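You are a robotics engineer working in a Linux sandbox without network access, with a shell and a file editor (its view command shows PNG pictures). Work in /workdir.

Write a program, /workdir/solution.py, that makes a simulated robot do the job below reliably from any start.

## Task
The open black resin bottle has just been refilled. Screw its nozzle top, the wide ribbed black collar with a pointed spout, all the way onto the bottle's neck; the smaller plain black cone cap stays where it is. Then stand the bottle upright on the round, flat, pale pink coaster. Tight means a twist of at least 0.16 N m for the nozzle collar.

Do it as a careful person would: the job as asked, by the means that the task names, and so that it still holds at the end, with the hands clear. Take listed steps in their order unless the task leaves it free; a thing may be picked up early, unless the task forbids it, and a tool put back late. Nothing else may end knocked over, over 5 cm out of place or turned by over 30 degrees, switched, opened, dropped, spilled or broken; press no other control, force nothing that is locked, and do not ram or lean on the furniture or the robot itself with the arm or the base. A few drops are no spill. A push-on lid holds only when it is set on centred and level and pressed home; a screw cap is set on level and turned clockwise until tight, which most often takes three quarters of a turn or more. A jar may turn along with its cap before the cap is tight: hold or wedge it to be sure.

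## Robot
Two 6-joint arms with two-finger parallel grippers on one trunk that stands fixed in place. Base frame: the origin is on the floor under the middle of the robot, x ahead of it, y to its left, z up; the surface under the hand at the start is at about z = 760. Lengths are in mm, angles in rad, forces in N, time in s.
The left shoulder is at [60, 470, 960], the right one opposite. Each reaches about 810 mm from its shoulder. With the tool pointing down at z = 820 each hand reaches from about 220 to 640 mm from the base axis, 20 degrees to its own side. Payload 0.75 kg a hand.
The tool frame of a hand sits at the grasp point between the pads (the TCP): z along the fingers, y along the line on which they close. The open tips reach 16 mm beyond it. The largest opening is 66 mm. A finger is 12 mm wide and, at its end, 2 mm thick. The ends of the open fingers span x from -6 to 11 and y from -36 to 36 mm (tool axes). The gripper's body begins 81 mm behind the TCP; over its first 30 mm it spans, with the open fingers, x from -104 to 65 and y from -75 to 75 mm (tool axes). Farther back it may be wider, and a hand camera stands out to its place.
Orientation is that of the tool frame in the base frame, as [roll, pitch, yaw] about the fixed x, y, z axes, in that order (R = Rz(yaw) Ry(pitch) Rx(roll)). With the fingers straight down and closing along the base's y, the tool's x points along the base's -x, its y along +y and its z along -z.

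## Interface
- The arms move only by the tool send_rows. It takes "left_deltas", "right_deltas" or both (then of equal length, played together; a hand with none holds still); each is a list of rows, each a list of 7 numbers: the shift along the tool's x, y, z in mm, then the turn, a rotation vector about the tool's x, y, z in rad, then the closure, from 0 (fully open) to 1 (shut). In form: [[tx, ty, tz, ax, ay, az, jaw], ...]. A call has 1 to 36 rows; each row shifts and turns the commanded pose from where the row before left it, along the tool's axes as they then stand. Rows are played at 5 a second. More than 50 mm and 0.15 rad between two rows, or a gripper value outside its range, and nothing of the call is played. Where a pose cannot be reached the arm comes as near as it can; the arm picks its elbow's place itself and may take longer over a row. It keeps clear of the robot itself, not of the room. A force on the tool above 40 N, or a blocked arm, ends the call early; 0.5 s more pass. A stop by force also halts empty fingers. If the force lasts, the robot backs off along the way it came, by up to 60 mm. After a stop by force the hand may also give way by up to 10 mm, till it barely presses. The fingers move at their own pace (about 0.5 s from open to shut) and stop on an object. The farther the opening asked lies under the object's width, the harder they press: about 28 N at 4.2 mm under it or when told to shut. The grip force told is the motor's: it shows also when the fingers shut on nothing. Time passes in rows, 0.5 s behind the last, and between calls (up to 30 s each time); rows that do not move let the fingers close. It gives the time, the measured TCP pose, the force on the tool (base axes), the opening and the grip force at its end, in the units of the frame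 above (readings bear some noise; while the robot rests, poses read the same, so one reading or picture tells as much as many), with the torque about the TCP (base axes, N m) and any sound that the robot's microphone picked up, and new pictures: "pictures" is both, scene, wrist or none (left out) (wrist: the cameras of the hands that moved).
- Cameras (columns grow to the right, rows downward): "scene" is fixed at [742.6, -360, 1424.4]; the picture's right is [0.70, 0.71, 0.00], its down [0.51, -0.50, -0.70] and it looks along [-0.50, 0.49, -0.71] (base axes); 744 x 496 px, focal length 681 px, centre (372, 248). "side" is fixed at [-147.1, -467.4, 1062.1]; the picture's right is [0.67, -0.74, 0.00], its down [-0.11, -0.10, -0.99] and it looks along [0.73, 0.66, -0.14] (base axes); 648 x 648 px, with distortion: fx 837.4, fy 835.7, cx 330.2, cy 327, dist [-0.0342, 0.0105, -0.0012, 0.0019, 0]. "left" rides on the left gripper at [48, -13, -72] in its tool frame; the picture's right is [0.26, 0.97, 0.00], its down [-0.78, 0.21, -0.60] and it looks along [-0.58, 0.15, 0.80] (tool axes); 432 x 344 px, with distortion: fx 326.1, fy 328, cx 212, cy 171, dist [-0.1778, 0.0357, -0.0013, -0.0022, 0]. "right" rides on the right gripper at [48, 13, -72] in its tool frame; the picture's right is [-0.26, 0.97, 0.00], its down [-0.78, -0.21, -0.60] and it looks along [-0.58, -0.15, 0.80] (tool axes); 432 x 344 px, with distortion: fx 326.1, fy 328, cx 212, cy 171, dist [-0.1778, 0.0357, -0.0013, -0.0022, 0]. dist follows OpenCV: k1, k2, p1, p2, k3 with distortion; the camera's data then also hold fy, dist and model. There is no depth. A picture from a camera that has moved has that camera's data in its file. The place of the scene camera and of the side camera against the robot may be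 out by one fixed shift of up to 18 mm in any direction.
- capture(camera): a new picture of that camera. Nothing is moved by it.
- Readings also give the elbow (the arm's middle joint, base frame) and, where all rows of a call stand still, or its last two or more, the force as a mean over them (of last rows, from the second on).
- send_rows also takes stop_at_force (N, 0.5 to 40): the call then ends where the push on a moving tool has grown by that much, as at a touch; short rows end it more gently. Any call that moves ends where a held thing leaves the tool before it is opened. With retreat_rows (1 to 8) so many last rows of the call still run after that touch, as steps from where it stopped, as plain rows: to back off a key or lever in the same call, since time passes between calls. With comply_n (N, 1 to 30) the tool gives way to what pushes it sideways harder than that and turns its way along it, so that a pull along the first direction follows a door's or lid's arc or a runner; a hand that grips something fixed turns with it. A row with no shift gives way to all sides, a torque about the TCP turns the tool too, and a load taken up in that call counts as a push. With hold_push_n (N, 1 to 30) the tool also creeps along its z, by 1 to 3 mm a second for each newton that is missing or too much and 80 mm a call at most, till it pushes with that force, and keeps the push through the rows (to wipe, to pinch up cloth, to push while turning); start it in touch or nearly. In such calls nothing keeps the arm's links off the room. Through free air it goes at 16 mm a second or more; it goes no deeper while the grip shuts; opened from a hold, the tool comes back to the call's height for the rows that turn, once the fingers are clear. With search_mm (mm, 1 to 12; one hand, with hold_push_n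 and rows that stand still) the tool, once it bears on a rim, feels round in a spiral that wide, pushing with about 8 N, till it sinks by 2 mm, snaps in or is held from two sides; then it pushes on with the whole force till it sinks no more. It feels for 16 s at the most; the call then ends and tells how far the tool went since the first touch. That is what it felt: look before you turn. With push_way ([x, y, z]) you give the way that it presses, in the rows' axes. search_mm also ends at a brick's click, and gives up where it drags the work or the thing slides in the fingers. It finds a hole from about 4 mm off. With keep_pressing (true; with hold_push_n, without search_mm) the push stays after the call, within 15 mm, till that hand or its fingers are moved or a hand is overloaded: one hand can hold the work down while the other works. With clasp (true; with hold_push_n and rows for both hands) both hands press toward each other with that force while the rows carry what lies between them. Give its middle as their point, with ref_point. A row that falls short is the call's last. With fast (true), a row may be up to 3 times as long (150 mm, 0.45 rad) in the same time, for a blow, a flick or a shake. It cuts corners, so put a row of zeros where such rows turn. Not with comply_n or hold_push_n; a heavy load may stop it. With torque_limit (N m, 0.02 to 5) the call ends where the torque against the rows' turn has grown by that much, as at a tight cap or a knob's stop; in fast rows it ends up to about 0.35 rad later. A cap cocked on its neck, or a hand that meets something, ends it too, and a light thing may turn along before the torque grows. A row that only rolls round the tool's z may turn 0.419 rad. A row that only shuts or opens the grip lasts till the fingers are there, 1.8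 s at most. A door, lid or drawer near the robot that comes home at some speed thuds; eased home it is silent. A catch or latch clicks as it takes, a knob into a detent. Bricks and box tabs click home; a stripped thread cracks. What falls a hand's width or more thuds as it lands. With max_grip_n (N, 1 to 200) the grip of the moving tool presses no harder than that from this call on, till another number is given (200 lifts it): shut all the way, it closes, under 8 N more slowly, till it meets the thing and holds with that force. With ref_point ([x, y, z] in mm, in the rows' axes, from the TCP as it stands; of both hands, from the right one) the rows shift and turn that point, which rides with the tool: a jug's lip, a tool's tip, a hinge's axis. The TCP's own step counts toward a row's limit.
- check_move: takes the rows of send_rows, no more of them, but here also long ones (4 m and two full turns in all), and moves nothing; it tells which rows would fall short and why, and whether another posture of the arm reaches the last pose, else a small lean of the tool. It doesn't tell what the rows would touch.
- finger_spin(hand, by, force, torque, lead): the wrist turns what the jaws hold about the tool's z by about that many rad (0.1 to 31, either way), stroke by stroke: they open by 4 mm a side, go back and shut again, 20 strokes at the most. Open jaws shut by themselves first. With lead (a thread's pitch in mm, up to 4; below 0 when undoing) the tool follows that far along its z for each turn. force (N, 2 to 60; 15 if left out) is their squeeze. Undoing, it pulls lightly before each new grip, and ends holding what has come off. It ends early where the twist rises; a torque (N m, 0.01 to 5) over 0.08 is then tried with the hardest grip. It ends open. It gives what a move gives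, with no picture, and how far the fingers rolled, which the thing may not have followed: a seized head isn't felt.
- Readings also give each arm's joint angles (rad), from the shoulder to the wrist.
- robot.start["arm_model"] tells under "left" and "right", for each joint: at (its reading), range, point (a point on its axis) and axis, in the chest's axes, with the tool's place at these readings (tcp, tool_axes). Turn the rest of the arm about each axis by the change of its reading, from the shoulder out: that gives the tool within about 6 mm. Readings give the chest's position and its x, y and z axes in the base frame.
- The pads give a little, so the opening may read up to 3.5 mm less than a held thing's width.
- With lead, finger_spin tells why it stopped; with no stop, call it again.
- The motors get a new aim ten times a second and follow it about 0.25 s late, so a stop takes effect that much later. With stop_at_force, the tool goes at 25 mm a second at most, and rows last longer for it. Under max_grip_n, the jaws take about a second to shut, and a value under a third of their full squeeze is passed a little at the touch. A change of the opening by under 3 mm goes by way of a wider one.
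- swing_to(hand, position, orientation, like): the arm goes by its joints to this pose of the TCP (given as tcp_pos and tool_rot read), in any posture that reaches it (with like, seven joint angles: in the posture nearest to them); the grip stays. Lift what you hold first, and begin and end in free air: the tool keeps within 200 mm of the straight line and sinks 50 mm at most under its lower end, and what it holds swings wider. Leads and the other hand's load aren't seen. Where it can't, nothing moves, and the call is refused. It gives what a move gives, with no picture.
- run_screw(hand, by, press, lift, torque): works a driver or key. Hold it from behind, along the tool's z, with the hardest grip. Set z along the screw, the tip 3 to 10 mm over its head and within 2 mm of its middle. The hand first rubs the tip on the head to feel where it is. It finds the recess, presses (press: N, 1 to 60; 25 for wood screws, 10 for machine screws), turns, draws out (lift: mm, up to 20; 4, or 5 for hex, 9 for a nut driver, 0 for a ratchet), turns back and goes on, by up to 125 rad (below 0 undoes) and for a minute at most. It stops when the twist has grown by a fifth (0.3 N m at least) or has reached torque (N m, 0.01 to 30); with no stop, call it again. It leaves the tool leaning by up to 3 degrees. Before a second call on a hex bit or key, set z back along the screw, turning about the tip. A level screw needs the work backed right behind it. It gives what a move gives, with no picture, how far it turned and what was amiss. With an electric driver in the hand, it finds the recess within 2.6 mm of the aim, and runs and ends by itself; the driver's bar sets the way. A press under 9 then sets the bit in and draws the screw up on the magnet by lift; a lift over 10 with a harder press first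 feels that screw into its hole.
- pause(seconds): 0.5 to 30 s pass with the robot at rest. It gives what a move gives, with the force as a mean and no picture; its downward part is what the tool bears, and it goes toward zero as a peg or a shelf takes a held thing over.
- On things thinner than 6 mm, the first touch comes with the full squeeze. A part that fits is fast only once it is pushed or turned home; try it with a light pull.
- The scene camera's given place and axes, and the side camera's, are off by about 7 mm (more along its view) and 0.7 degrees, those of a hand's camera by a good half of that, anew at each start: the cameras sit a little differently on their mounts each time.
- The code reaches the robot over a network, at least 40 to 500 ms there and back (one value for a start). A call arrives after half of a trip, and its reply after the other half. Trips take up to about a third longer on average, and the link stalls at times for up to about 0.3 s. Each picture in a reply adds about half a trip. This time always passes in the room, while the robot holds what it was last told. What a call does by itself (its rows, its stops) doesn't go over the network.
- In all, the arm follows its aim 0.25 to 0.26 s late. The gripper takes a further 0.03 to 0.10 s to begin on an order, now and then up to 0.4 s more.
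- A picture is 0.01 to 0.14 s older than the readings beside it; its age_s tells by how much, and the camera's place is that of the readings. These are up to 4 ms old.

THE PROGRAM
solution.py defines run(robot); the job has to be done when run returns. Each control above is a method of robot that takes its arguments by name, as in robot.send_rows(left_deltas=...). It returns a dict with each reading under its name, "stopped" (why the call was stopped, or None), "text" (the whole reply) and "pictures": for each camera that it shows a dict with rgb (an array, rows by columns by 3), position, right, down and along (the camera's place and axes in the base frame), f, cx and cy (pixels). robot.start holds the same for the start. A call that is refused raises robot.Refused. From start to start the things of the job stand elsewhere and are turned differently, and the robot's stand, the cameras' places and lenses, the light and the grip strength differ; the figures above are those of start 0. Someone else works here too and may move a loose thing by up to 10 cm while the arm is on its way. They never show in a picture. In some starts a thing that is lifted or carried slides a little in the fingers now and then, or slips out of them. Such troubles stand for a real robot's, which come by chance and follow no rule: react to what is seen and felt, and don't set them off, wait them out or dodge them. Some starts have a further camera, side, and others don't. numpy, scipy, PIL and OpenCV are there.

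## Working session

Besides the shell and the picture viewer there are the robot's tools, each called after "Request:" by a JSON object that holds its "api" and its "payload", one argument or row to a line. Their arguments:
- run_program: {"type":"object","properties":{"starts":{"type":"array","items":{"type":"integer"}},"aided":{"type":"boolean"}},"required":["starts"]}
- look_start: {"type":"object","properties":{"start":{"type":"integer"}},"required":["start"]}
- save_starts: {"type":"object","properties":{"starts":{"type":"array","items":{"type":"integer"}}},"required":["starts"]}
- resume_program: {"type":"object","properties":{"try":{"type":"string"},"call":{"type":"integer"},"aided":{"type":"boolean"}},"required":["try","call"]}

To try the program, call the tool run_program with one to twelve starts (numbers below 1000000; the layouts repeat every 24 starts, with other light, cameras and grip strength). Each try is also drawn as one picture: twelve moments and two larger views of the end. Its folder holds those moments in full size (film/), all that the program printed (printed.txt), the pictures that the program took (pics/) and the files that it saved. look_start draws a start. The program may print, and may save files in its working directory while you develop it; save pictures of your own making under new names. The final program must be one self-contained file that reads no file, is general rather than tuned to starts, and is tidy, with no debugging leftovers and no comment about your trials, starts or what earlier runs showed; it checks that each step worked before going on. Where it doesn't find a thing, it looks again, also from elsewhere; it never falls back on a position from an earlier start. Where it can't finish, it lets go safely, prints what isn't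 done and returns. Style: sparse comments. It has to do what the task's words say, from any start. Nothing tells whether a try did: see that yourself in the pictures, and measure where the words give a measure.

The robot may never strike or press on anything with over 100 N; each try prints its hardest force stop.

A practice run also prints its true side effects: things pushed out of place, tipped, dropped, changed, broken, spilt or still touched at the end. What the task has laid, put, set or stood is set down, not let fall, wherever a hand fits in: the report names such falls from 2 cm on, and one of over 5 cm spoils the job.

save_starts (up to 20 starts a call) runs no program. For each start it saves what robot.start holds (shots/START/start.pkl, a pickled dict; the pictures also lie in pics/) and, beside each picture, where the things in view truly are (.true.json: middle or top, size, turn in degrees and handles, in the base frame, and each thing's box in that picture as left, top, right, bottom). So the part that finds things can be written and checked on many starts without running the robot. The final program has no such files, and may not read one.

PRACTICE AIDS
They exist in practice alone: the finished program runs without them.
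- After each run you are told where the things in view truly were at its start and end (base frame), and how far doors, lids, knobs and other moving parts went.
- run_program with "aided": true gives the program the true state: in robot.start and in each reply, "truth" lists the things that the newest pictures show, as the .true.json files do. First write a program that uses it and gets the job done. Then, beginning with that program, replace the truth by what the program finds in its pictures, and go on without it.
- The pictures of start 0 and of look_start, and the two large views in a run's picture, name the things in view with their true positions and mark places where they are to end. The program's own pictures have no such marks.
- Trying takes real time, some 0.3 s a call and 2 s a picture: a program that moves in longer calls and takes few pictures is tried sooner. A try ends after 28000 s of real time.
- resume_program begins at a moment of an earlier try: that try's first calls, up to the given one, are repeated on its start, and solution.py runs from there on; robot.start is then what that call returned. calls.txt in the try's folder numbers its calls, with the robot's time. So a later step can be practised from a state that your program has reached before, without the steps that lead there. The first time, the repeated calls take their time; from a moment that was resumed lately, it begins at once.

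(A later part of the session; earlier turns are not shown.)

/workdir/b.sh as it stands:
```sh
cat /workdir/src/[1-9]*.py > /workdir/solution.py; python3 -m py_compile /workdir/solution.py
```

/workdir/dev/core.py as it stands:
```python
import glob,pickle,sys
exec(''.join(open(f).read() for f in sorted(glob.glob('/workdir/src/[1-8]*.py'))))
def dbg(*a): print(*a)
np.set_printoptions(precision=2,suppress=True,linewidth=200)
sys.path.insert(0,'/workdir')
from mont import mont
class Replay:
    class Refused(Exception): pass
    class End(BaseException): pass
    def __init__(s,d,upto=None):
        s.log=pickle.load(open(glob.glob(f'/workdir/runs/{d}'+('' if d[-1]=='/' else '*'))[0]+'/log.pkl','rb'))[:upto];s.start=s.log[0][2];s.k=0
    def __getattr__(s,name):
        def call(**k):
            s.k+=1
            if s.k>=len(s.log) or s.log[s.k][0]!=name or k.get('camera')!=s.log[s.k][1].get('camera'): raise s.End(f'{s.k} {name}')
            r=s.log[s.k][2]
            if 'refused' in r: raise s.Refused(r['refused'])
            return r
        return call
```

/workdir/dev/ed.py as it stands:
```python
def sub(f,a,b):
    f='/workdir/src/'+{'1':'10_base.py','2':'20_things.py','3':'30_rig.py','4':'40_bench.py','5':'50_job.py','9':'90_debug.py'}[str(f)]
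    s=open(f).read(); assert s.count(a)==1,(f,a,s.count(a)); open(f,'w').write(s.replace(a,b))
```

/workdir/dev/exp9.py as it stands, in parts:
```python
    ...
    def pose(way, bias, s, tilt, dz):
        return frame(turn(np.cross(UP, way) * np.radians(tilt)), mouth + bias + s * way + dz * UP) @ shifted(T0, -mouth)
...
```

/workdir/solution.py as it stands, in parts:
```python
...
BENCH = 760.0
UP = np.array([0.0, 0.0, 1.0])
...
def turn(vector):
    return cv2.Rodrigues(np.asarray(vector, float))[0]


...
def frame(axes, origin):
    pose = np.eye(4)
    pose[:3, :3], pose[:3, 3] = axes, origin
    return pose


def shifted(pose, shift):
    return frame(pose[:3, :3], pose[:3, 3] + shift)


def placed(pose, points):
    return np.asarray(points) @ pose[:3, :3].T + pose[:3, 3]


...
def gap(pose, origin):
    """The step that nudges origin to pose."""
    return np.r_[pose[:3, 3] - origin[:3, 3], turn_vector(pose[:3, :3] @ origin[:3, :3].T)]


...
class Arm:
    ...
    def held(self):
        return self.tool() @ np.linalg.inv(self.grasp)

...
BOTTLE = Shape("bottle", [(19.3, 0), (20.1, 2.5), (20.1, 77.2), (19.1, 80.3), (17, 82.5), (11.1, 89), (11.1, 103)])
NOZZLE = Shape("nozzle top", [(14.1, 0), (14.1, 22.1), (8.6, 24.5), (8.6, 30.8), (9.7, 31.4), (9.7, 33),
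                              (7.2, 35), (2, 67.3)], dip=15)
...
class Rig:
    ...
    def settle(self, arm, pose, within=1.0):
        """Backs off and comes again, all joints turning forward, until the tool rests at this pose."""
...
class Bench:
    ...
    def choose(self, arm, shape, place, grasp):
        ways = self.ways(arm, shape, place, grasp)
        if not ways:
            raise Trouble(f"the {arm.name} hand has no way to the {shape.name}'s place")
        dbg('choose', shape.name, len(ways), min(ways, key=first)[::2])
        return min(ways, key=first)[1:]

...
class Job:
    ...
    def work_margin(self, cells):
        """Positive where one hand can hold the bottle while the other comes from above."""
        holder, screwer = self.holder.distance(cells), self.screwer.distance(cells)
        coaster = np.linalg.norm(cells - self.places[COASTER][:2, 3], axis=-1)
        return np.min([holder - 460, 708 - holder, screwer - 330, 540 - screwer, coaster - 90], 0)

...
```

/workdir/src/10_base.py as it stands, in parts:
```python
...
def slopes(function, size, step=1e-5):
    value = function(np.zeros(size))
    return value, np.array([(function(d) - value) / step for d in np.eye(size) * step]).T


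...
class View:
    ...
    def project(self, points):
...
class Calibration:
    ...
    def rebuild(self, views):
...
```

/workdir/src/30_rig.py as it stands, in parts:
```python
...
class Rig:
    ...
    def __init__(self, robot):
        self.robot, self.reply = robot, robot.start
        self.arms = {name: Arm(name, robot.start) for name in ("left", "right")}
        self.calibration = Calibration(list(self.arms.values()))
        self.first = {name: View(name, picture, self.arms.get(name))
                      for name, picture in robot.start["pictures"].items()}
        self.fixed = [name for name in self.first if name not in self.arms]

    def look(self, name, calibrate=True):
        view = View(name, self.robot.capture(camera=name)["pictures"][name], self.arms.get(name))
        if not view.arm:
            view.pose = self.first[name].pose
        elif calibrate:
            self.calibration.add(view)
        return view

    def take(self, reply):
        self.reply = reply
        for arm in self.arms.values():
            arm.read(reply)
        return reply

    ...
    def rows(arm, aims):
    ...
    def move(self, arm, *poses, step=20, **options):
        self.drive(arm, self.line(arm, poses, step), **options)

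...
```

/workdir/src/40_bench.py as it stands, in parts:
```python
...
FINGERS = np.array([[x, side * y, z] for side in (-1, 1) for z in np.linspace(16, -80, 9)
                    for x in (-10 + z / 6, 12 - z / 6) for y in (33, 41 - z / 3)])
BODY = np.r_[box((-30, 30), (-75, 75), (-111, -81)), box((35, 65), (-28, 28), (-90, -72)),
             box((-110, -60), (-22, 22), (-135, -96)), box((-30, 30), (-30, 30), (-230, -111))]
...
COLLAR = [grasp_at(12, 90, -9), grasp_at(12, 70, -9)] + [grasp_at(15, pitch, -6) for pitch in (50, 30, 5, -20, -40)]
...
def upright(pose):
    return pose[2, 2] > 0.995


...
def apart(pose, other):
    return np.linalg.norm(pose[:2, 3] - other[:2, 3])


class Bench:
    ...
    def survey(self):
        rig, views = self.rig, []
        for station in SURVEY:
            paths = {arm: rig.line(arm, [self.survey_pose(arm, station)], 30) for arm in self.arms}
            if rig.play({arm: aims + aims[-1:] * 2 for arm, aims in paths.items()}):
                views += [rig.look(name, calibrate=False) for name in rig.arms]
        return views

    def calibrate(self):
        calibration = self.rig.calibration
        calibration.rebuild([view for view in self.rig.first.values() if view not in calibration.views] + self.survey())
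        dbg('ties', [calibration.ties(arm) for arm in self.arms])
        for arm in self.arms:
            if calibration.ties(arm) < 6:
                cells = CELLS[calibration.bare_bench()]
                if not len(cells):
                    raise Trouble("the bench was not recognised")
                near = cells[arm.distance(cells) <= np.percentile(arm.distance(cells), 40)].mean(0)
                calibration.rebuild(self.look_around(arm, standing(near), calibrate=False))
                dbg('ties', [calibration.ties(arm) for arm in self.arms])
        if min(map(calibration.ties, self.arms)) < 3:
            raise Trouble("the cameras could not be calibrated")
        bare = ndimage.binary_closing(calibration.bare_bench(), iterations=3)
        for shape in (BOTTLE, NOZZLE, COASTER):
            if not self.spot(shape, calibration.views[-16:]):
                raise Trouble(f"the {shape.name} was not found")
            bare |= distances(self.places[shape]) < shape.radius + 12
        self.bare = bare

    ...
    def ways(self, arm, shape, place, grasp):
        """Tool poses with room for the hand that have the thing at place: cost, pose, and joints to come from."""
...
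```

```bash
cd /workdir && grep -E "TROUBLE|transfer|stopped|REFUSED|TIGHT|seat|off centre" runs/024_start13/debug.txt | cut -c1-250; for s in 4 7 12; do echo == $s; grep -E "TROUBLE|transfer|stopped|REFUSED|TIGHT|seat|off centre|heard" runs/024_start$s/debug.txt | cut -c1-250; done; grep "coaster \[" runs/024_start12/debug.txt | grep TRUE
```

```text
#18 transfer bottle [0.65 1.78 1.05 1.93 1.45 2.19] 7 1.946778688522603 ('left', array([ 0.88,  0.  , -0.47]), array([365., -25., 760.]), array([0., 0., 1.]))
#105 TROUBLE the nozzle top slipped out of the right hand
#124 transfer nozzle top [ inf  inf  inf  inf  inf  inf 3.15  inf 2.94  inf 3.77  inf  inf 6.36] 61 4.250223278497447 ('left', array([ 0.87,  0.  , -0.5 ]), array([387.26, 107.04, 762.45]), array([ 0.12, -0.13,  0.98]))
  #147 send_rows 252.8 {'stopped': 'stopped in row 8 (left hand): the held thing left the tool; the commanded pose is now the measured one'}
#147 TROUBLE the left hand was stopped: stopped in row 8 (left hand): the held thing left the tool; the commanded pose is now the measured one
#162 transfer nozzle top [ inf  inf  inf  inf  inf  inf 3.06  inf 2.94  inf 4.24  inf  inf 6.19] 61 4.164648154356345 ('left', array([ 0.87,  0.  , -0.5 ]), array([387.26, 107.04, 762.45]), array([ 0.12, -0.13,  0.98]))
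  REFUSED swing_to it found no way there; nothing moved
#208 transfer nozzle top [0.65  inf 1.    inf 2.25 3.52 2.51  inf  inf  inf  inf  inf  inf  inf] 31 1.752417850319827 ('left', array([ 0.,  0., -1.]), array([382., 111., 760.]), array([0., 0., 1.]))
#217 TROUBLE the nozzle top has moved
#231 transfer nozzle top [0.55  inf 0.95  inf 1.96 3.71  inf  inf  inf  inf  inf  inf  inf  inf] 25 1.6506637094253491 ('left', array([ 0.,  0., -1.]), array([383., 110., 760.]), array([0., 0., 1.]))
#266 transfer nozzle top [0.55  inf 0.95  inf 1.96 3.68  inf  inf  inf  inf  inf  inf  inf  inf] 25 1.6461084903366832 ('left', array([ 0.,  0., -1.]), array([381., 110., 760.]), array([0., 0., 1.]))
#301 transfer nozzle top [0.55  inf 0.95  inf 1.95 3.65  inf  inf  inf  inf  inf  inf  inf  inf] 25 1.6434672709549383 ('left', array([ 0.,  0., -1.]), array([380., 110., 760.]), array([0., 0., 1.]))
#336 transfer nozzle top [0.55  inf 0.95  inf 1.95 3.55  inf  inf  inf  inf  inf  inf  inf  inf] 25 1.6364389503285564 ('left', array([ 0.,  0., -1.]), array([378., 111., 760.]), array([0., 0., 1.]))
#371 transfer nozzle top [0.54  inf 0.95  inf 1.95 3.44  inf  inf  inf  inf  inf  inf  inf  inf] 25 1.6277951091850764 ('left', array([ 0.,  0., -1.]), array([375., 113., 760.]), array([0., 0., 1.]))
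#405 transfer nozzle top [0.54  inf 0.94  inf 1.95 3.28  inf  inf  inf  inf  inf  inf  inf  inf] 25 1.6181881496342534 ('left', array([ 0.,  0., -1.]), array([372., 115., 760.]), array([0., 0., 1.]))
#439 TROUBLE bottle and nozzle top could not be brought between the hands
#451 transfer nozzle top [0.54  inf 0.94  inf 1.94 3.11  inf  inf  inf  inf  inf  inf  inf  inf] 25 1.6098280956120277 ('left', array([ 0.,  0., -1.]), array([370., 117., 760.]), array([0., 0., 1.]))
#483 transfer nozzle top [0.53  inf 0.93  inf 1.94 2.81  inf  inf  inf  inf  inf  inf  inf  inf] 25 1.5952750651237737 ('left', array([ 0.,  0., -1.]), array([367., 121., 760.]), array([0., 0., 1.]))
#515 transfer nozzle top [0.53  inf 0.93  inf 1.87 2.64  inf  inf  inf  inf  inf  inf  inf  inf] 13 4.491669918071933 ('right', array([ 0.64,  0.  , -0.77]), array([ 341., -152.,  760.]), array([0., 0., 1.]))
#574 TROUBLE the bottle has moved
#628 seat [ 0.22 -0.03  0.99] [0.3  1.02] [-0.95 -5.28  0.29 -1.29  6.45 -0.37]
  #655 send_rows 1182.3 {'stopped': 'stopped in row 33 (right hand): the torque grew by the amount asked; the commanded pose is now the measured one'}
#658 TIGHT after 1.50 turns [0.3  0.24 0.35] [0.05, 0.09, 0.03, -0.02, 0.04, 0.06]
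#673 off centre 205.56740827678175
#673 transfer closed bottle [0.65 0.61 1.05 1.01 1.46 1.41] 7 1.8024393364614453 ('left', array([ 0.88,  0.  , -0.47]), array([465.3, 156.4, 766. ]), array([ 0., -0.,  1.]))
#734 off centre 2.235607716865902
== 4
  #57 send_rows 107.0 {'heard': 'thud'}
#58 TROUBLE the nozzle top slipped out of the right hand
#91 transfer nozzle top [ inf  inf  inf  inf  inf  inf  inf  inf 2.74  inf 3.31  inf 4.97  inf] 73 5.273724686755578 ('left', array([ 1.  ,  0.  , -0.09]), array([354.81,  96.57, 779.35]), array([-0.16,  0.95, -0.26]))
  #125 send_rows 215.3 {'stopped': 'stopped in row 1 (left hand): the force on the tool passed its limit at 40 N (the readings are from after the stop); the commanded', 'stops so far': '1, the hardest at 40 N'}
#125 TROUBLE the left hand was stopped: stopped in row 1 (left hand): the force on the tool passed its limit at 40 N (the readings are from after the stop); the commanded pose is now the measured one
#139 transfer nozzle top [ inf  inf  inf  inf  inf  inf 3.24  inf 2.98  inf 3.73  inf 7.01  inf] 61 4.242784107218197 ('left', array([ 0.87,  0.  , -0.5 ]), array([348.39, 122.15, 762.45]), array([ 0.11, -0.13,  0.98]))
  REFUSED swing_to it found no way there; nothing moved
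#184 transfer nozzle top [0.54  inf 0.92  inf 1.99 2.87  inf  inf  inf  inf  inf  inf  inf  inf] 21 4.525652087908005 ('right', array([ 0.64,  0.  , -0.77]), array([ 361., -189.,  760.]), array([0., 0., 1.]))
#193 TROUBLE the nozzle top has moved
#208 transfer nozzle top [0.5   inf 0.91  inf 1.98 2.84  inf  inf  inf  inf  inf  inf  inf  inf] 21 4.500652462742885 ('right', array([ 0.64,  0.  , -0.77]), array([ 361., -189.,  760.]), array([0., 0., 1.]))
#292 seat [ 0.13 -0.94  1.6 ] [0.19 0.91] [ 1.27 -3.34 -3.27  3.17  4.28  3.82]
  #321 send_rows 552.1 {'stopped': 'stopped in row 32 (right hand): the torque grew by the amount asked; the commanded pose is now the measured one', 'stops so far': '1, the hardest at 40 N'}
#324 TIGHT after 1.51 turns [0.25 0.24 0.32] [0.06, 0.01, 0.02, 0.06, 0.06, 0.04]
#339 off centre 220.84848366716463
#339 transfer closed bottle [0.62 0.58 1.02 0.98 1.42 1.38] 7 1.5549563454440514 ('left', array([ 0.88,  0.  , -0.47]), array([385.49, 204.02, 766.  ]), array([ 0., -0.,  1.]))
#395 off centre 2.5499297649222488
== 7
  #58 send_rows 104.1 {'heard': 'thud'}
#59 TROUBLE the nozzle top slipped out of the right hand
#92 transfer nozzle top [ inf  inf  inf  inf  inf  inf  inf  inf 4.34  inf 5.39  inf  inf 6.2 ] 73 6.822269453428591 ('left', array([ 1.  ,  0.  , -0.09]), array([401.1 ,  51.62, 779.35]), array([-0.17,  0.95, -0.26]))
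#111 TROUBLE the left hand does not come to rest where it should
#126 transfer nozzle top [ inf  inf  inf  inf  inf  inf  inf  inf  inf  inf  inf  inf  inf 6.13] 21 8.297888760689597 ('right', array([0.77, 0.  , 0.64]), array([ 458.59, -186.32,  779.35]), array([-0.96, -0.11, -0.26]))
#153 TROUBLE the right hand has no way to the nozzle top's place
#170 transfer nozzle top [ inf  inf  inf  inf  inf  inf  inf  inf  inf  inf  inf 3.11  inf 3.78] 35 5.08800636379463 ('right', array([0.94, 0.  , 0.34]), array([ 504.57, -147.16,  779.35]), array([-0.96, -0.12, -0.26]))
#220 transfer nozzle top [ inf  inf  inf  inf  inf  inf  inf  inf  inf 4.    inf 3.29  inf  inf] 35 5.270813353890568 ('right', array([0.94, 0.  , 0.34]), array([ 509.61, -153.49,  779.35]), array([-0.96, -0.11, -0.26]))
#260 transfer nozzle top [ inf  inf  inf  inf  inf  inf  inf 5.35  inf 4.1   inf 3.1   inf  inf] 31 6.407362869670306 ('right', array([ 0.87,  0.  , -0.5 ]), array([ 513.46, -206.06,  762.45]), array([0.15, 0.09, 0.98]))
  REFUSED swing_to it found no way there; nothing moved
#347 seat [ 0.46 -0.58  1.43] [0.18 1.34] [ 0.3  -8.6   2.71  2.4   0.35 -5.33]
  #375 send_rows 588.2 {'stopped': 'stopped in row 32 (right hand): the torque grew by the amount asked; the commanded pose is now the measured one'}
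#378 TIGHT after 1.50 turns [0.26 0.31 0.34] [0.03, 0.06, 0.03, 0.03, 0.03, 0.02]
#393 off centre 280.74505541118276
#393 transfer closed bottle [0.7  0.51 1.1  0.91 1.49 1.31] 7 1.8457517639814447 ('left', array([ 0.88,  0.  , -0.47]), array([483.87, 180.3 , 766.  ]), array([-0., -0.,  1.]))
#461 off centre 2.710938545602084
== 12
  #58 send_rows 121.8 {'heard': 'thud'}
#59 TROUBLE the nozzle top slipped out of the right hand
#93 transfer nozzle top [ inf  inf  inf  inf  inf  inf  inf  inf 3.88  inf  inf  inf  inf 5.81] 41 6.261338584481733 ('left', array([ 1.  ,  0.  , -0.09]), array([361.35, 106.67, 779.35]), array([-0.18,  0.95, -0.26]))
#148 transfer nozzle top [ inf  inf  inf  inf  inf  inf 3.02  inf 2.76  inf 3.24  inf 5.76 7.15] 66 4.044159876966187 ('left', array([ 0.87,  0.  , -0.5 ]), array([352.33, 131.1 , 762.45]), array([ 0.11, -0.13,  0.98]))
  REFUSED swing_to it found no way there; nothing moved
#192 transfer nozzle top [0.5   inf 0.87  inf 1.9  2.84  inf  inf  inf  inf  inf  inf  inf  inf] 21 4.46224035608822 ('right', array([ 0.64,  0.  , -0.77]), array([ 354., -188.,  760.]), array([0., 0., 1.]))
#201 TROUBLE the nozzle top has moved
#216 transfer nozzle top [0.49  inf 0.85  inf 1.89 2.82  inf  inf  inf  inf  inf  inf  inf  inf] 21 4.441069001650353 ('right', array([ 0.64,  0.  , -0.77]), array([ 353., -187.,  760.]), array([0., 0., 1.]))
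#300 seat [ 0.76 -2.02  2.18] [-0.04  1.15] [  1.15  -1.07 -11.16   1.35   7.16   0.78]
  #328 send_rows 640.4 {'stopped': 'stopped in row 33 (right hand): the torque grew by the amount asked; the commanded pose is now the measured one'}
#331 TIGHT after 1.50 turns [0.26 0.35 0.38] [-0.01, 0.03, 0.02, 0.03, -0.01, 0.03]
#346 off centre 243.90614644832462
#346 transfer closed bottle [0.62 0.6  1.02 0.99 1.41 1.39] 7 1.6321970608451588 ('left', array([ 0.88,  0.  , -0.47]), array([445.15, 223.3 , 766.  ]), array([-0., -0.,  1.]))
#402 off centre 3.9238530003120555
  #1 TRUE resin coaster [442.0, 146.0, 763.0] -59.0 0 [760.0, 766.0]
  #224 TRUE resin coaster [441.0, 198.0, 763.0] -59.0 0 [760.0, 766.0]
  #225 TRUE resin coaster [440.0, 226.0, 763.0] -59.0 0 [760.0, 766.0]
  #390 TRUE resin coaster [439.0, 226.0, 763.0] -59.0 0 [760.0, 766.0]
```

```bash
cd /workdir && grep -E "^ *#2(1[6-9]|2[0-9]) " runs/024_start12/debug.txt | cut -c1-200; sed -n 220,228p runs/024_start12/calls.txt | cut -c1-200; echo; grep -E "^ *#5(6[0-9]|7[0-9]) " runs/024_start13/debug.txt | cut -c1-200; echo; grep -E "^ *#1(1[0-9]|2[0-7]) " runs/024_start4/debug.txt | cut -c1-200;  echo; grep -E "^ *#(9[2-9]|10[0-9]|11[0-2]) " runs/024_start7/debug.txt | cut -c1-200
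```

```text
#216 track nozzle top 2.00062656641604 (array([349.86, 132.93, 759.77]), array([-0.,  0.,  1.]), array([0.32, 0.02, 0.  , 0.  , 0.92, 0.  , 0.9 , 0.05]))
#216 free places [ 445. -106.  342. -128.  400. -146.  484. -152.  353. -187.]
#216 transfer nozzle top [0.49  inf 0.85  inf 1.89 2.82  inf  inf  inf  inf  inf  inf  inf  inf] 21 4.441069001650353 ('right', array([ 0.64,  0.  , -0.77]), array([ 353., -187.,  760.]), array([0., 0
#216 choose nozzle top 4 (np.float64(1.350439450296351), array([ 1.3 ,  0.93,  0.98, -0.69,  0.89,  1.3 ]))
#223 track nozzle top 2.5571888373431153 (array([350.17, 132.39, 759.77]), array([-0., -0.,  1.]), array([0.8 , 0.01, 0.69, 0.  , 0.15, 0.  , 0.93, 0.  ]))
  #224 TRUE resin coaster [441.0, 198.0, 763.0] -59.0 0 [760.0, 766.0]
  #225 TRUE resin coaster [440.0, 226.0, 763.0] -59.0 0 [760.0, 766.0]
#228 track nozzle top 1.8101441599131358 (array([350.15, 132.25, 759.77]), array([-0., -0.,  1.]), array([0.52, 0.01, 0.7 , 0.02, 0.12, 0.  , 0.56, 0.02]))
#229    settle right [ 0.54 -0.13 -0.41 -0.08 -0.13 -0.01] [-2.25  4.96  1.13 -4.25 -2.95 -2.59]
220 435.9 s capture
221 437.7 s capture
222 438.2 s capture
223 440.8 s send_rows
224 441.0 s capture
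225 442.7 s capture
226 443.3 s capture
227 443.8 s capture
228 446.7 s send_rows

  #560 TRUE nozzle collar [339.0, -151.0, 794.0] 131.0 0 [760.0, 828.0]
#567 track nozzle top 2.061581041342328 (array([ 338.63, -153.85,  760.  ]), array([0., 0., 1.]), array([0.98, 0.  , 0.  , 0.  , 0.94, 0.  , 0.13, 0.  ]))
#567 choose bottle 15 (np.float64(0.06805539660402167), array([ 1.03,  0.62,  2.11, -0.06, -1.  ,  0.06]))
#574 track bottle -1.3921377331420375 (array([364.95, -21.58, 759.29]), array([-0.01, -0.06,  1.  ]), array([0.02, 0.16, 0.01, 0.38, 0.02, 0.41, 0.12, 0.28]))
#574 search bottle 2.9331388258650026 (array([378.7 , -23.55, 760.  ]), array([ 0., -0.,  1.]), array([0.38, 0.  , 0.96, 0.  , 0.81, 0.04, 0.89, 0.01]))
#574 TROUBLE the bottle has moved

  #110 TRUE nozzle collar [401.0, 116.0, 787.0] 5.0 106 [764.0, 811.0]
  #111 TRUE nozzle collar [401.0, 116.0, 788.0] 5.0 106 [764.0, 811.0]
#112 measure nozzle top [ 1.74 -0.15 -0.71  0.45  1.62 -0.64  0.23] change [ 0.44 -0.58 -1.67 -0.3  -0.54  2.06] [369.71 110.09 797.01] [53.73 11.56]
#112 choose nozzle top 3 (np.float64(1.0638571373912664), array([0.73, 0.35, 1.93, 0.53, 0.63, 2.16]))
#112 carry 0 63.73307938357883
  #113 TRUE nozzle collar [350.0, 125.0, 791.0] 80.0 106 [766.0, 815.0]
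  #114 TRUE nozzle collar [350.0, 126.0, 790.0] 80.0 106 [766.0, 815.0]
  #116 TRUE nozzle collar [350.0, 126.0, 791.0] 80.0 106 [766.0, 815.0]
  #117 TRUE nozzle collar [349.0, 126.0, 791.0] 80.0 106 [766.0, 815.0]
#118 measure nozzle top [ 1.67  1.66 -0.35  1.66  1.67  0.73 -0.28] change [-1.04  0.93  0.83 -0.01  1.13  0.1 ] [355.95  94.63 800.19] [-8.98 53.76]
#118 choose nozzle top 3 (np.float64(1.0074442090781275), array([0.74, 0.35, 1.9 , 0.48, 0.65, 2.2 ]))
  #119 TRUE nozzle collar [348.0, 126.0, 776.0] 76.0 104 [752.0, 800.0]
#119    settle left [ 0.34 -1.24  0.76 -0.21  0.06  0.14] [-1.64  4.28  0.31  2.17 -2.74 -1.84]
  #120 TRUE nozzle collar [347.0, 127.0, 775.0] 75.0 104 [751.0, 799.0]
#120    lower [353.59  95.94 783.46] [ 0.26  2.64  0.7  -4.19  0.77  3.79]
  #121 TRUE nozzle collar [346.0, 128.0, 772.0] 74.0 104 [749.0, 796.0]
#121    lower [352.99  96.68 780.96] [ 0.02  3.12  2.76 -0.67 -2.57 -0.09]
  #122 TRUE nozzle collar [346.0, 128.0, 771.0] 74.0 104 [748.0, 795.0]
#122    lower [352.5   96.93 779.55] [ 0.33  1.92  2.78 -0.34 -2.7  -0.11]
  #123 TRUE nozzle collar [346.0, 128.0, 771.0] 74.0 104 [747.0, 795.0]
#123    lower [352.46  97.02 779.46] [ 0.43 -2.32  3.17 -0.63 -3.01  2.91]
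  #124 TRUE nozzle collar [346.0, 129.0, 771.0] 66.0 105 [746.0, 796.0]
  #125 send_rows 215.3 {'stopped': 'stopped in row 1 (left hand): the force on the tool passed its limit at 40 N (the readings are from after the stop); the commanded', 'stops so far': '1, the hardest
#125 TROUBLE the left hand was stopped: stopped in row 1 (left hand): the force on the tool passed its limit at 40 N (the readings are from after the stop); the commanded pose is now the measured one
  #126 swing_to 216.7 {'stops so far': '1, the hardest at 40 N'}
  #127 send_rows 217.8 {'stops so far': '1, the hardest at 40 N'}

#92 track nozzle top -2.8000000000000003 (array([397.56, -98.54, 759.78]), array([0.18, 0.1 , 0.98]), array([0.  , 0.98, 0.  , 1.  , 0.19, 0.42, 0.  , 0.63]))
#92 search nozzle top 3.819012010744342 (array([477.83, -15.51, 778.3 ]), array([ 0.62,  0.74, -0.27]), array([0.68, 0.  , 0.93, 0.  , 0.3 , 0.06, 0.33, 0.04]))
#92 free places [ 482. -150.  436. -189.  516. -200.  377. -204.  470. -239.]
#92 free places [397.  74. 404. 134. 459. 110. 370. 184.]
#92 free places [ 482. -150.  436. -189.  516. -200.  377. -204.  470. -239.]
#92 free places [397.  74. 404. 134. 459. 110. 370. 184.]
#92 free places [ 482. -150.  436. -189.  516. -200.  377. -204.  470. -239.]
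#92 free places [397.  74. 404. 134. 459. 110. 370. 184.]
#92 transfer nozzle top [ inf  inf  inf  inf  inf  inf  inf  inf 4.34  inf 5.39  inf  inf 6.2 ] 73 6.822269453428591 ('left', array([ 1.  ,  0.  , -0.09]), array([401.1 ,  51.62, 779.35]), array([-0.1
#92 choose nozzle top 1 (np.float64(2.103086727778039), array([0.7 , 0.87, 0.99, 0.47, 0.97, 1.4 ]))
#99 track nozzle top 2.88938725209217 (array([475.83, -17.62, 779.82]), array([ 0.61,  0.75, -0.26]), array([0.6 , 0.  , 0.84, 0.  , 0.77, 0.  , 0.68, 0.  ]))
#104 track nozzle top 2.3033150417848276 (array([475.88, -17.46, 779.7 ]), array([ 0.61,  0.75, -0.26]), array([0.74, 0.  , 0.75, 0.  , 0.36, 0.  , 0.45, 0.  ]))
#105    settle left [ 3.82  0.03  5.71 -0.62 -0.45  0.44] [-6.53 -5.4   3.31  2.61 -9.52 -3.48]
#106    settle left [ 3.93  0.04  5.77 -0.23 -0.89  0.09] [ -7.17 -10.81   0.76  -6.28 -11.83  -2.76]
#107    settle left [ 2.39 -0.74  5.45 -0.45 -0.29  0.37] [ -7.9  -13.5   -0.17  -0.7  -10.65   1.01]
#108    settle left [ 4.15 -0.28  5.73 -0.41 -0.67  0.07] [-10.27 -13.92  -6.25  -3.49 -10.09  -3.8 ]
#109    settle left [ 4.06 -0.35  5.74 -0.46 -0.74  0.11] [-10.92 -16.79  -5.16  -3.55 -13.57  -4.88]
#110    settle left [ 3.96 -0.26  5.63 -0.54 -0.63  0.09] [-12.45 -18.02  -5.98  -0.73 -13.61  -7.6 ]
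#111    settle left [ 3.05 -0.98  5.65 -0.37 -0.48  0.2 ] [-10.88 -17.98 -10.51  -4.42 -10.08  -0.28]
#111 TROUBLE the left hand does not come to rest where it should
```

```bash
cd /workdir && grep "TRUE resin bottle" runs/024_start13/debug.txt | sed -n '18,26p'; sed -n 566,574p runs/024_start13/calls.txt; cat dev/ed.py; cd dev && python3 - <<'E'
from ed import sub
sub(4, """        return np.linalg.norm(gap(self.places[shape], before) * [1, 1, 1, 30, 30, 30])
""", """        return np.linalg.norm((self.places[shape] - before)[:3, 2:] * [30, 1])
""")
sub(4, """            if abs(pose[2, 1]) > 0.3 or placed(pose, BODY)[:, 2].min() < BENCH + 3:
                continue
""", """            body, fingers = (placed(pose, part)[:, 2].min() - BENCH for part in (BODY, FINGERS))
            if abs(pose[2, 1]) > 0.3 or body < 3 or fingers < -1:
                continue
""")
sub(5, """        yield from free(shape, self.relay_margin)
""", """        yield from (place for place in free(shape, self.relay_margin) if apart(place, now) > 40 or not upright(now))
""")
sub(5, """        free = self.bench.free_places
""", """        free, now = self.bench.free_places, self.places[shape]
""")
sub(5, """        if self.places[shape][2, 2] < 0.5:
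            for swerve""", """        if now[2, 2] < 0.5:
            for swerve""")
sub(5, """            if not upright(bottle) or self.work_margin(bottle[:2, 3]) < -25:
                self.move(BOTTLE)
            elif upright(nozzle) and apart(bottle, nozzle) > 90 and self.bench.ways(self.screwer, NOZZLE, nozzle, COLLAR[0]):
                return
""", """            clear = upright(nozzle) and apart(bottle, nozzle) > 90
            if not upright(bottle) or self.work_margin(bottle[:2, 3]) < -25:
                self.move(BOTTLE)
            elif clear and self.bench.ways(self.screwer, NOZZLE, nozzle, COLLAR[0]):
                return
""")
sub(5, """    for _ in range(8):
        try:""", """    for _ in range(10):
        try:""")
sub(3, """        for first in range(0, length, 36):
            reply = self.take(self.robot.send_rows(**{key: own[first:first + 36] for key, own in rows.items()},
                                                   **options))
""", """        for k in range(0, length, 36):
            reply = self.take(self.robot.send_rows(**{key: own[k:k + 36] for key, own in rows.items()}, **options))
""")
E
cd .. && sed -i 's/self\.first = /self.start_views = /; s/in self\.first if/in self.start_views if/; s/self\.first\[name\]/self.start_views[name]/' src/30_rig.py && sed -i 's/self\.rig\.first\.values/self.rig.start_views.values/' src/40_bench.py && grep -n "start_views\|\.first" src/*.py dev/core.py
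cat > f.sh <<'E'
cat /workdir/src/[1-8]*.py | grep -v "^ *dbg(" > /workdir/solution.py; python3 -m py_compile /workdir/solution.py; grep -n dbg /workdir/solution.py; awk 'length > 120 {print FILENAME": "FNR": "length}' /workdir/solution.py
E
sh f.sh; python3 -m pyflakes solution.py
```

```text
  #84 TRUE resin bottle [362.0, -20.0, 811.0] -125.0 0 [760.0, 863.0]
  #554 TRUE resin bottle [378.0, -21.0, 811.0] -105.0 0 [760.0, 863.0]
  #602 TRUE resin bottle [378.0, -20.0, 811.0] -105.0 0 [760.0, 863.0]
  #628 TRUE resin bottle [378.0, -19.0, 811.0] -104.0 0 [760.0, 863.0]
  #629 TRUE resin bottle [378.0, -19.0, 811.0] -105.0 0 [760.0, 863.0]
  #631 TRUE resin bottle [378.0, -20.0, 811.0] -105.0 0 [760.0, 863.0]
  #640 TRUE resin bottle [376.0, -21.0, 812.0] -105.0 1 [760.0, 864.0]
  #641 TRUE resin bottle [377.0, -20.0, 812.0] -104.0 1 [760.0, 864.0]
  #642 TRUE resin bottle [377.0, -20.0, 812.0] -105.0 1 [760.0, 864.0]
566 1012.9 s capture
567 1017.1 s swing_to
568 1019.2 s send_rows
569 1022.5 s swing_to
570 1022.7 s capture
571 1023.2 s capture
572 1024.7 s capture
573 1025.2 s capture
574 1027.8 s swing_to
def sub(f,a,b):
    f='/workdir/src/'+{'1':'10_base.py','2':'20_things.py','3':'30_rig.py','4':'40_bench.py','5':'50_job.py','9':'90_debug.py'}[str(f)]
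    s=open(f).read(); assert s.count(a)==1,(f,a,s.count(a)); open(f,'w').write(s.replace(a,b))
src/30_rig.py:15:        self.start_views = {name: View(name, picture, self.arms.get(name))
src/30_rig.py:17:        self.fixed = [name for name in self.start_views if name not in self.arms]
src/30_rig.py:22:            view.pose = self.start_views[name].pose
src/40_bench.py:93:        calibration.rebuild([view for view in self.rig.start_views.values() if view not in calibration.views] + self.survey())
/workdir/solution.py: 485: 121
/workdir/solution.py: 814: 126
/workdir/solution.py: 900: 121
python3.13: No module named pyflakes
```

```bash
cd /workdir && grep -E "^ *#5(1[5-9]|[2-5][0-9]) " runs/024_start13/debug.txt | cut -c1-200; sed -n 548,556p runs/024_start13/calls.txt; ls runs/024_start13/pics | tail -3
```

```text
#515 track nozzle top 2.8747789466326497 (array([365.71, 122.94, 760.  ]), array([ 0., -0.,  1.]), array([0.  , 0.  , 0.94, 0.02, 0.98, 0.  , 0.98, 0.  ]))
#515 free places [ 454. -116.  401. -148.  341. -152.  455. -176.  373. -203.]
#515 transfer nozzle top [0.53  inf 0.93  inf 1.87 2.64  inf  inf  inf  inf  inf  inf  inf  inf] 13 4.491669918071933 ('right', array([ 0.64,  0.  , -0.77]), array([ 341., -152.,  760.]), array([0., 0
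#515 choose nozzle top 4 (np.float64(1.174706077478744), array([ 1.26,  0.91,  1.01, -0.63,  0.86,  1.24]))
#524 track nozzle top 3.3795556296134044 (array([365.69, 122.96, 760.  ]), array([0., 0., 1.]), array([0.82, 0.02, 0.63, 0.  , 0.98, 0.  , 0.99, 0.  ]))
#529 track nozzle top 2.5357476320005095 (array([365.61, 122.97, 760.  ]), array([-0.,  0.,  1.]), array([0.57, 0.02, 0.7 , 0.  , 0.53, 0.  , 0.77, 0.  ]))
#530    settle right [-0.54 -0.21 -1.42  0.02  0.13 -0.12] [-1.53  4.72  3.67 -0.7  -4.57  0.4 ]
  #531 TRUE nozzle collar [363.0, 129.0, 794.0] 95.0 1 [760.0, 829.0]
#531 closed nozzle top 27.0 23.2
  #532 TRUE nozzle collar [363.0, 126.0, 798.0] 95.0 2 [764.0, 833.0]
#532    lift 10.711774338151258 [ 1.53 56.23 -5.03  5.72  2.83 -1.87]
  #533 TRUE nozzle collar [363.0, 129.0, 810.0] 95.0 1 [776.0, 844.0]
#533    lift -0.7191640427562334 [ 0.12 55.2   0.25  3.84  3.97  0.67]
  #534 TRUE nozzle collar [363.0, 129.0, 810.0] 95.0 1 [776.0, 845.0]
  #535 TRUE nozzle collar [363.0, 129.0, 811.0] 95.0 1 [776.0, 845.0]
  #536 TRUE nozzle collar [363.0, 130.0, 811.0] 95.0 1 [777.0, 846.0]
  #537 TRUE nozzle collar [363.0, 130.0, 812.0] 95.0 1 [777.0, 846.0]
  #538 TRUE nozzle collar [363.0, 130.0, 812.0] 95.0 1 [778.0, 846.0]
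#538 measure nozzle top [ 2.44  0.54 -0.23  0.61  2.21 -0.88 -0.27] change [-0.58  0.66 -1.45  0.79  0.16 -0.66] [363.82 126.26 777.65] [-0.32  0.94]
#538 choose nozzle top 24 (np.float64(0.6211255412695451), array([ 0.91,  0.16,  2.42,  0.96, -0.2 , -0.67]))
#538 carry -60 21.26307749850028
  #539 TRUE nozzle collar [316.0, 65.0, 815.0] 99.0 2 [780.0, 850.0]
  #542 TRUE nozzle collar [316.0, 65.0, 815.0] 99.0 2 [781.0, 850.0]
  #543 TRUE nozzle collar [316.0, 65.0, 816.0] 99.0 2 [781.0, 850.0]
  #544 TRUE nozzle collar [316.0, 65.0, 816.0] 99.0 2 [781.0, 851.0]
#544 measure nozzle top [ 1.98  1.99 -0.14  1.51  1.64 -0.49  0.59] change [ 0.25 -0.21  1.87 -0.54 -1.96  0.42] [317.37  63.07 781.5 ] [-1.75 -1.73]
#544 choose nozzle top 22 (np.float64(0.827305906324649), array([ 0.57,  0.76,  1.29,  0.53,  1.6 , -2.46]))
  #545 TRUE nozzle collar [320.0, 80.0, 987.0] 101.0 18 [949.0, 1026.0]
  #546 TRUE nozzle collar [367.0, -146.0, 980.0] -119.0 17 [941.0, 1018.0]
  #547 TRUE nozzle collar [362.0, -152.0, 856.0] -119.0 1 [822.0, 890.0]
  #548 TRUE nozzle collar [342.0, -148.0, 808.0] -119.0 1 [774.0, 843.0]
  #549 TRUE nozzle collar [341.0, -148.0, 808.0] -119.0 1 [773.0, 842.0]
  #551 TRUE nozzle collar [340.0, -148.0, 807.0] -119.0 1 [773.0, 841.0]
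#553 measure nozzle top [ 1.21  1.19  0.11  1.13  0.23 -0.51  0.15] change [-0.27 -0.07  1.68 -0.22  1.5   0.19] [ 341.68 -151.27  773.5 ] [-1.72  0.53]
#553 choose nozzle top 24 (np.float64(0.5127097999878748), array([ 0.72,  0.15,  2.41, -1.02, -0.21,  0.87]))
  #554 TRUE resin bottle [378.0, -21.0, 811.0] -105.0 0 [760.0, 863.0]
  #554 TRUE nozzle collar [341.0, -147.0, 802.0] 131.0 1 [767.0, 836.0]
#554    settle right [ 1.3   2.87  2.08  0.39 -0.12  0.02] [-0.01  1.85 -4.12 -8.89 -4.3   7.79]
  #555 TRUE nozzle collar [341.0, -149.0, 800.0] 131.0 1 [766.0, 835.0]
#555    settle right [ 1.18  0.58  0.81  0.15 -0.29 -0.1 ] [-0.46  2.13 -3.03  7.43 -1.95 -9.07]
  #556 TRUE nozzle collar [339.0, -150.0, 798.0] 131.0 1 [764.0, 833.0]
#556    lower [ 340.41 -152.78  763.87] [ 0.24 -0.84 -0.31  0.59 -5.61  1.4 ]
  #557 TRUE nozzle collar [339.0, -151.0, 795.0] 131.0 0 [761.0, 829.0]
#557    lower [ 339.81 -154.19  760.53] [-0.39  2.51 -0.32  5.93 -5.87 -4.73]
  #558 TRUE nozzle collar [338.0, -151.0, 794.0] 131.0 0 [760.0, 828.0]
#558    lower [ 339.27 -153.91  759.67] [ 0.74  0.73 -0.   10.15 -2.8  -9.27]
  #559 TRUE nozzle collar [339.0, -151.0, 794.0] 131.0 1 [760.0, 828.0]
#559    lower [ 339.57 -153.69  759.65] [  1.25  -2.88   0.52  21.03   0.54 -18.67]
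548 984.0 s swing_to
549 984.2 s capture
550 985.7 s capture
551 987.2 s capture
552 987.6 s capture
553 994.1 s send_rows
554 996.7 s send_rows
555 997.9 s send_rows
556 999.0 s send_rows
759_scene.png
760_side.json
760_side.png
```

```bash
cd /workdir/dev && python3 - <<'E'
from ed import sub
sub(4, """        rig, pose = self.rig, self.choose(arm, arm.load, place, arm.grasp)[0]
        rig.settle(arm, shifted(pose, 5 * UP), 2.0)
""", """        rig, axes = self.rig, arm.held()[:3, :3]
        righted = turn(np.cross(axes[:, 2], place[:3, 2])) @ axes
        rig.settle(arm, frame(righted, place[:3, 3] + 5 * UP) @ arm.grasp, 2.0)
""")
E
cd .. && sh f.sh; sed -n '485p;814p;900p' solution.py
```

```text
/workdir/solution.py: 485: 121
/workdir/solution.py: 814: 126
/workdir/solution.py: 900: 121
                jacobian = slopes(lambda d: (view.project(points + d[:3] + np.cross(d[3:], levers)) * ways).sum(1), 6)[1]
        calibration.rebuild([view for view in self.rig.start_views.values() if view not in calibration.views] + self.survey())
        things = [placed(pose, thing.cloud) for thing, pose in self.places.items() if thing.black and thing is not shape]
```

```bash
cd /workdir/dev && python3 - <<'E'
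from ed import sub
sub(2, """                jacobian = slopes(lambda d: (view.project(points + d[:3] + np.cross(d[3:], levers)) * ways).sum(1), 6)[1]
""", """                _, jacobian = slopes(
                    lambda d: (view.project(points + d[:3] + np.cross(d[3:], levers)) * ways).sum(1), 6)
""")
sub(4, """        calibration.rebuild([view for view in self.rig.start_views.values() if view not in calibration.views] + self.survey())
""", """        unused = [view for view in self.rig.start_views.values() if view not in calibration.views]
        calibration.rebuild(unused + self.survey())
""")
sub(4, """        things = [placed(pose, thing.cloud) for thing, pose in self.places.items() if thing.black and thing is not shape]
""", """        things = [placed(pose, thing.cloud) for thing, pose in self.places.items()
                  if thing.black and thing is not shape]
""")
E
cd .. && sh b.sh && ls dev/inject.py
```

```text
ls: cannot access 'dev/inject.py': No such file or directory
```

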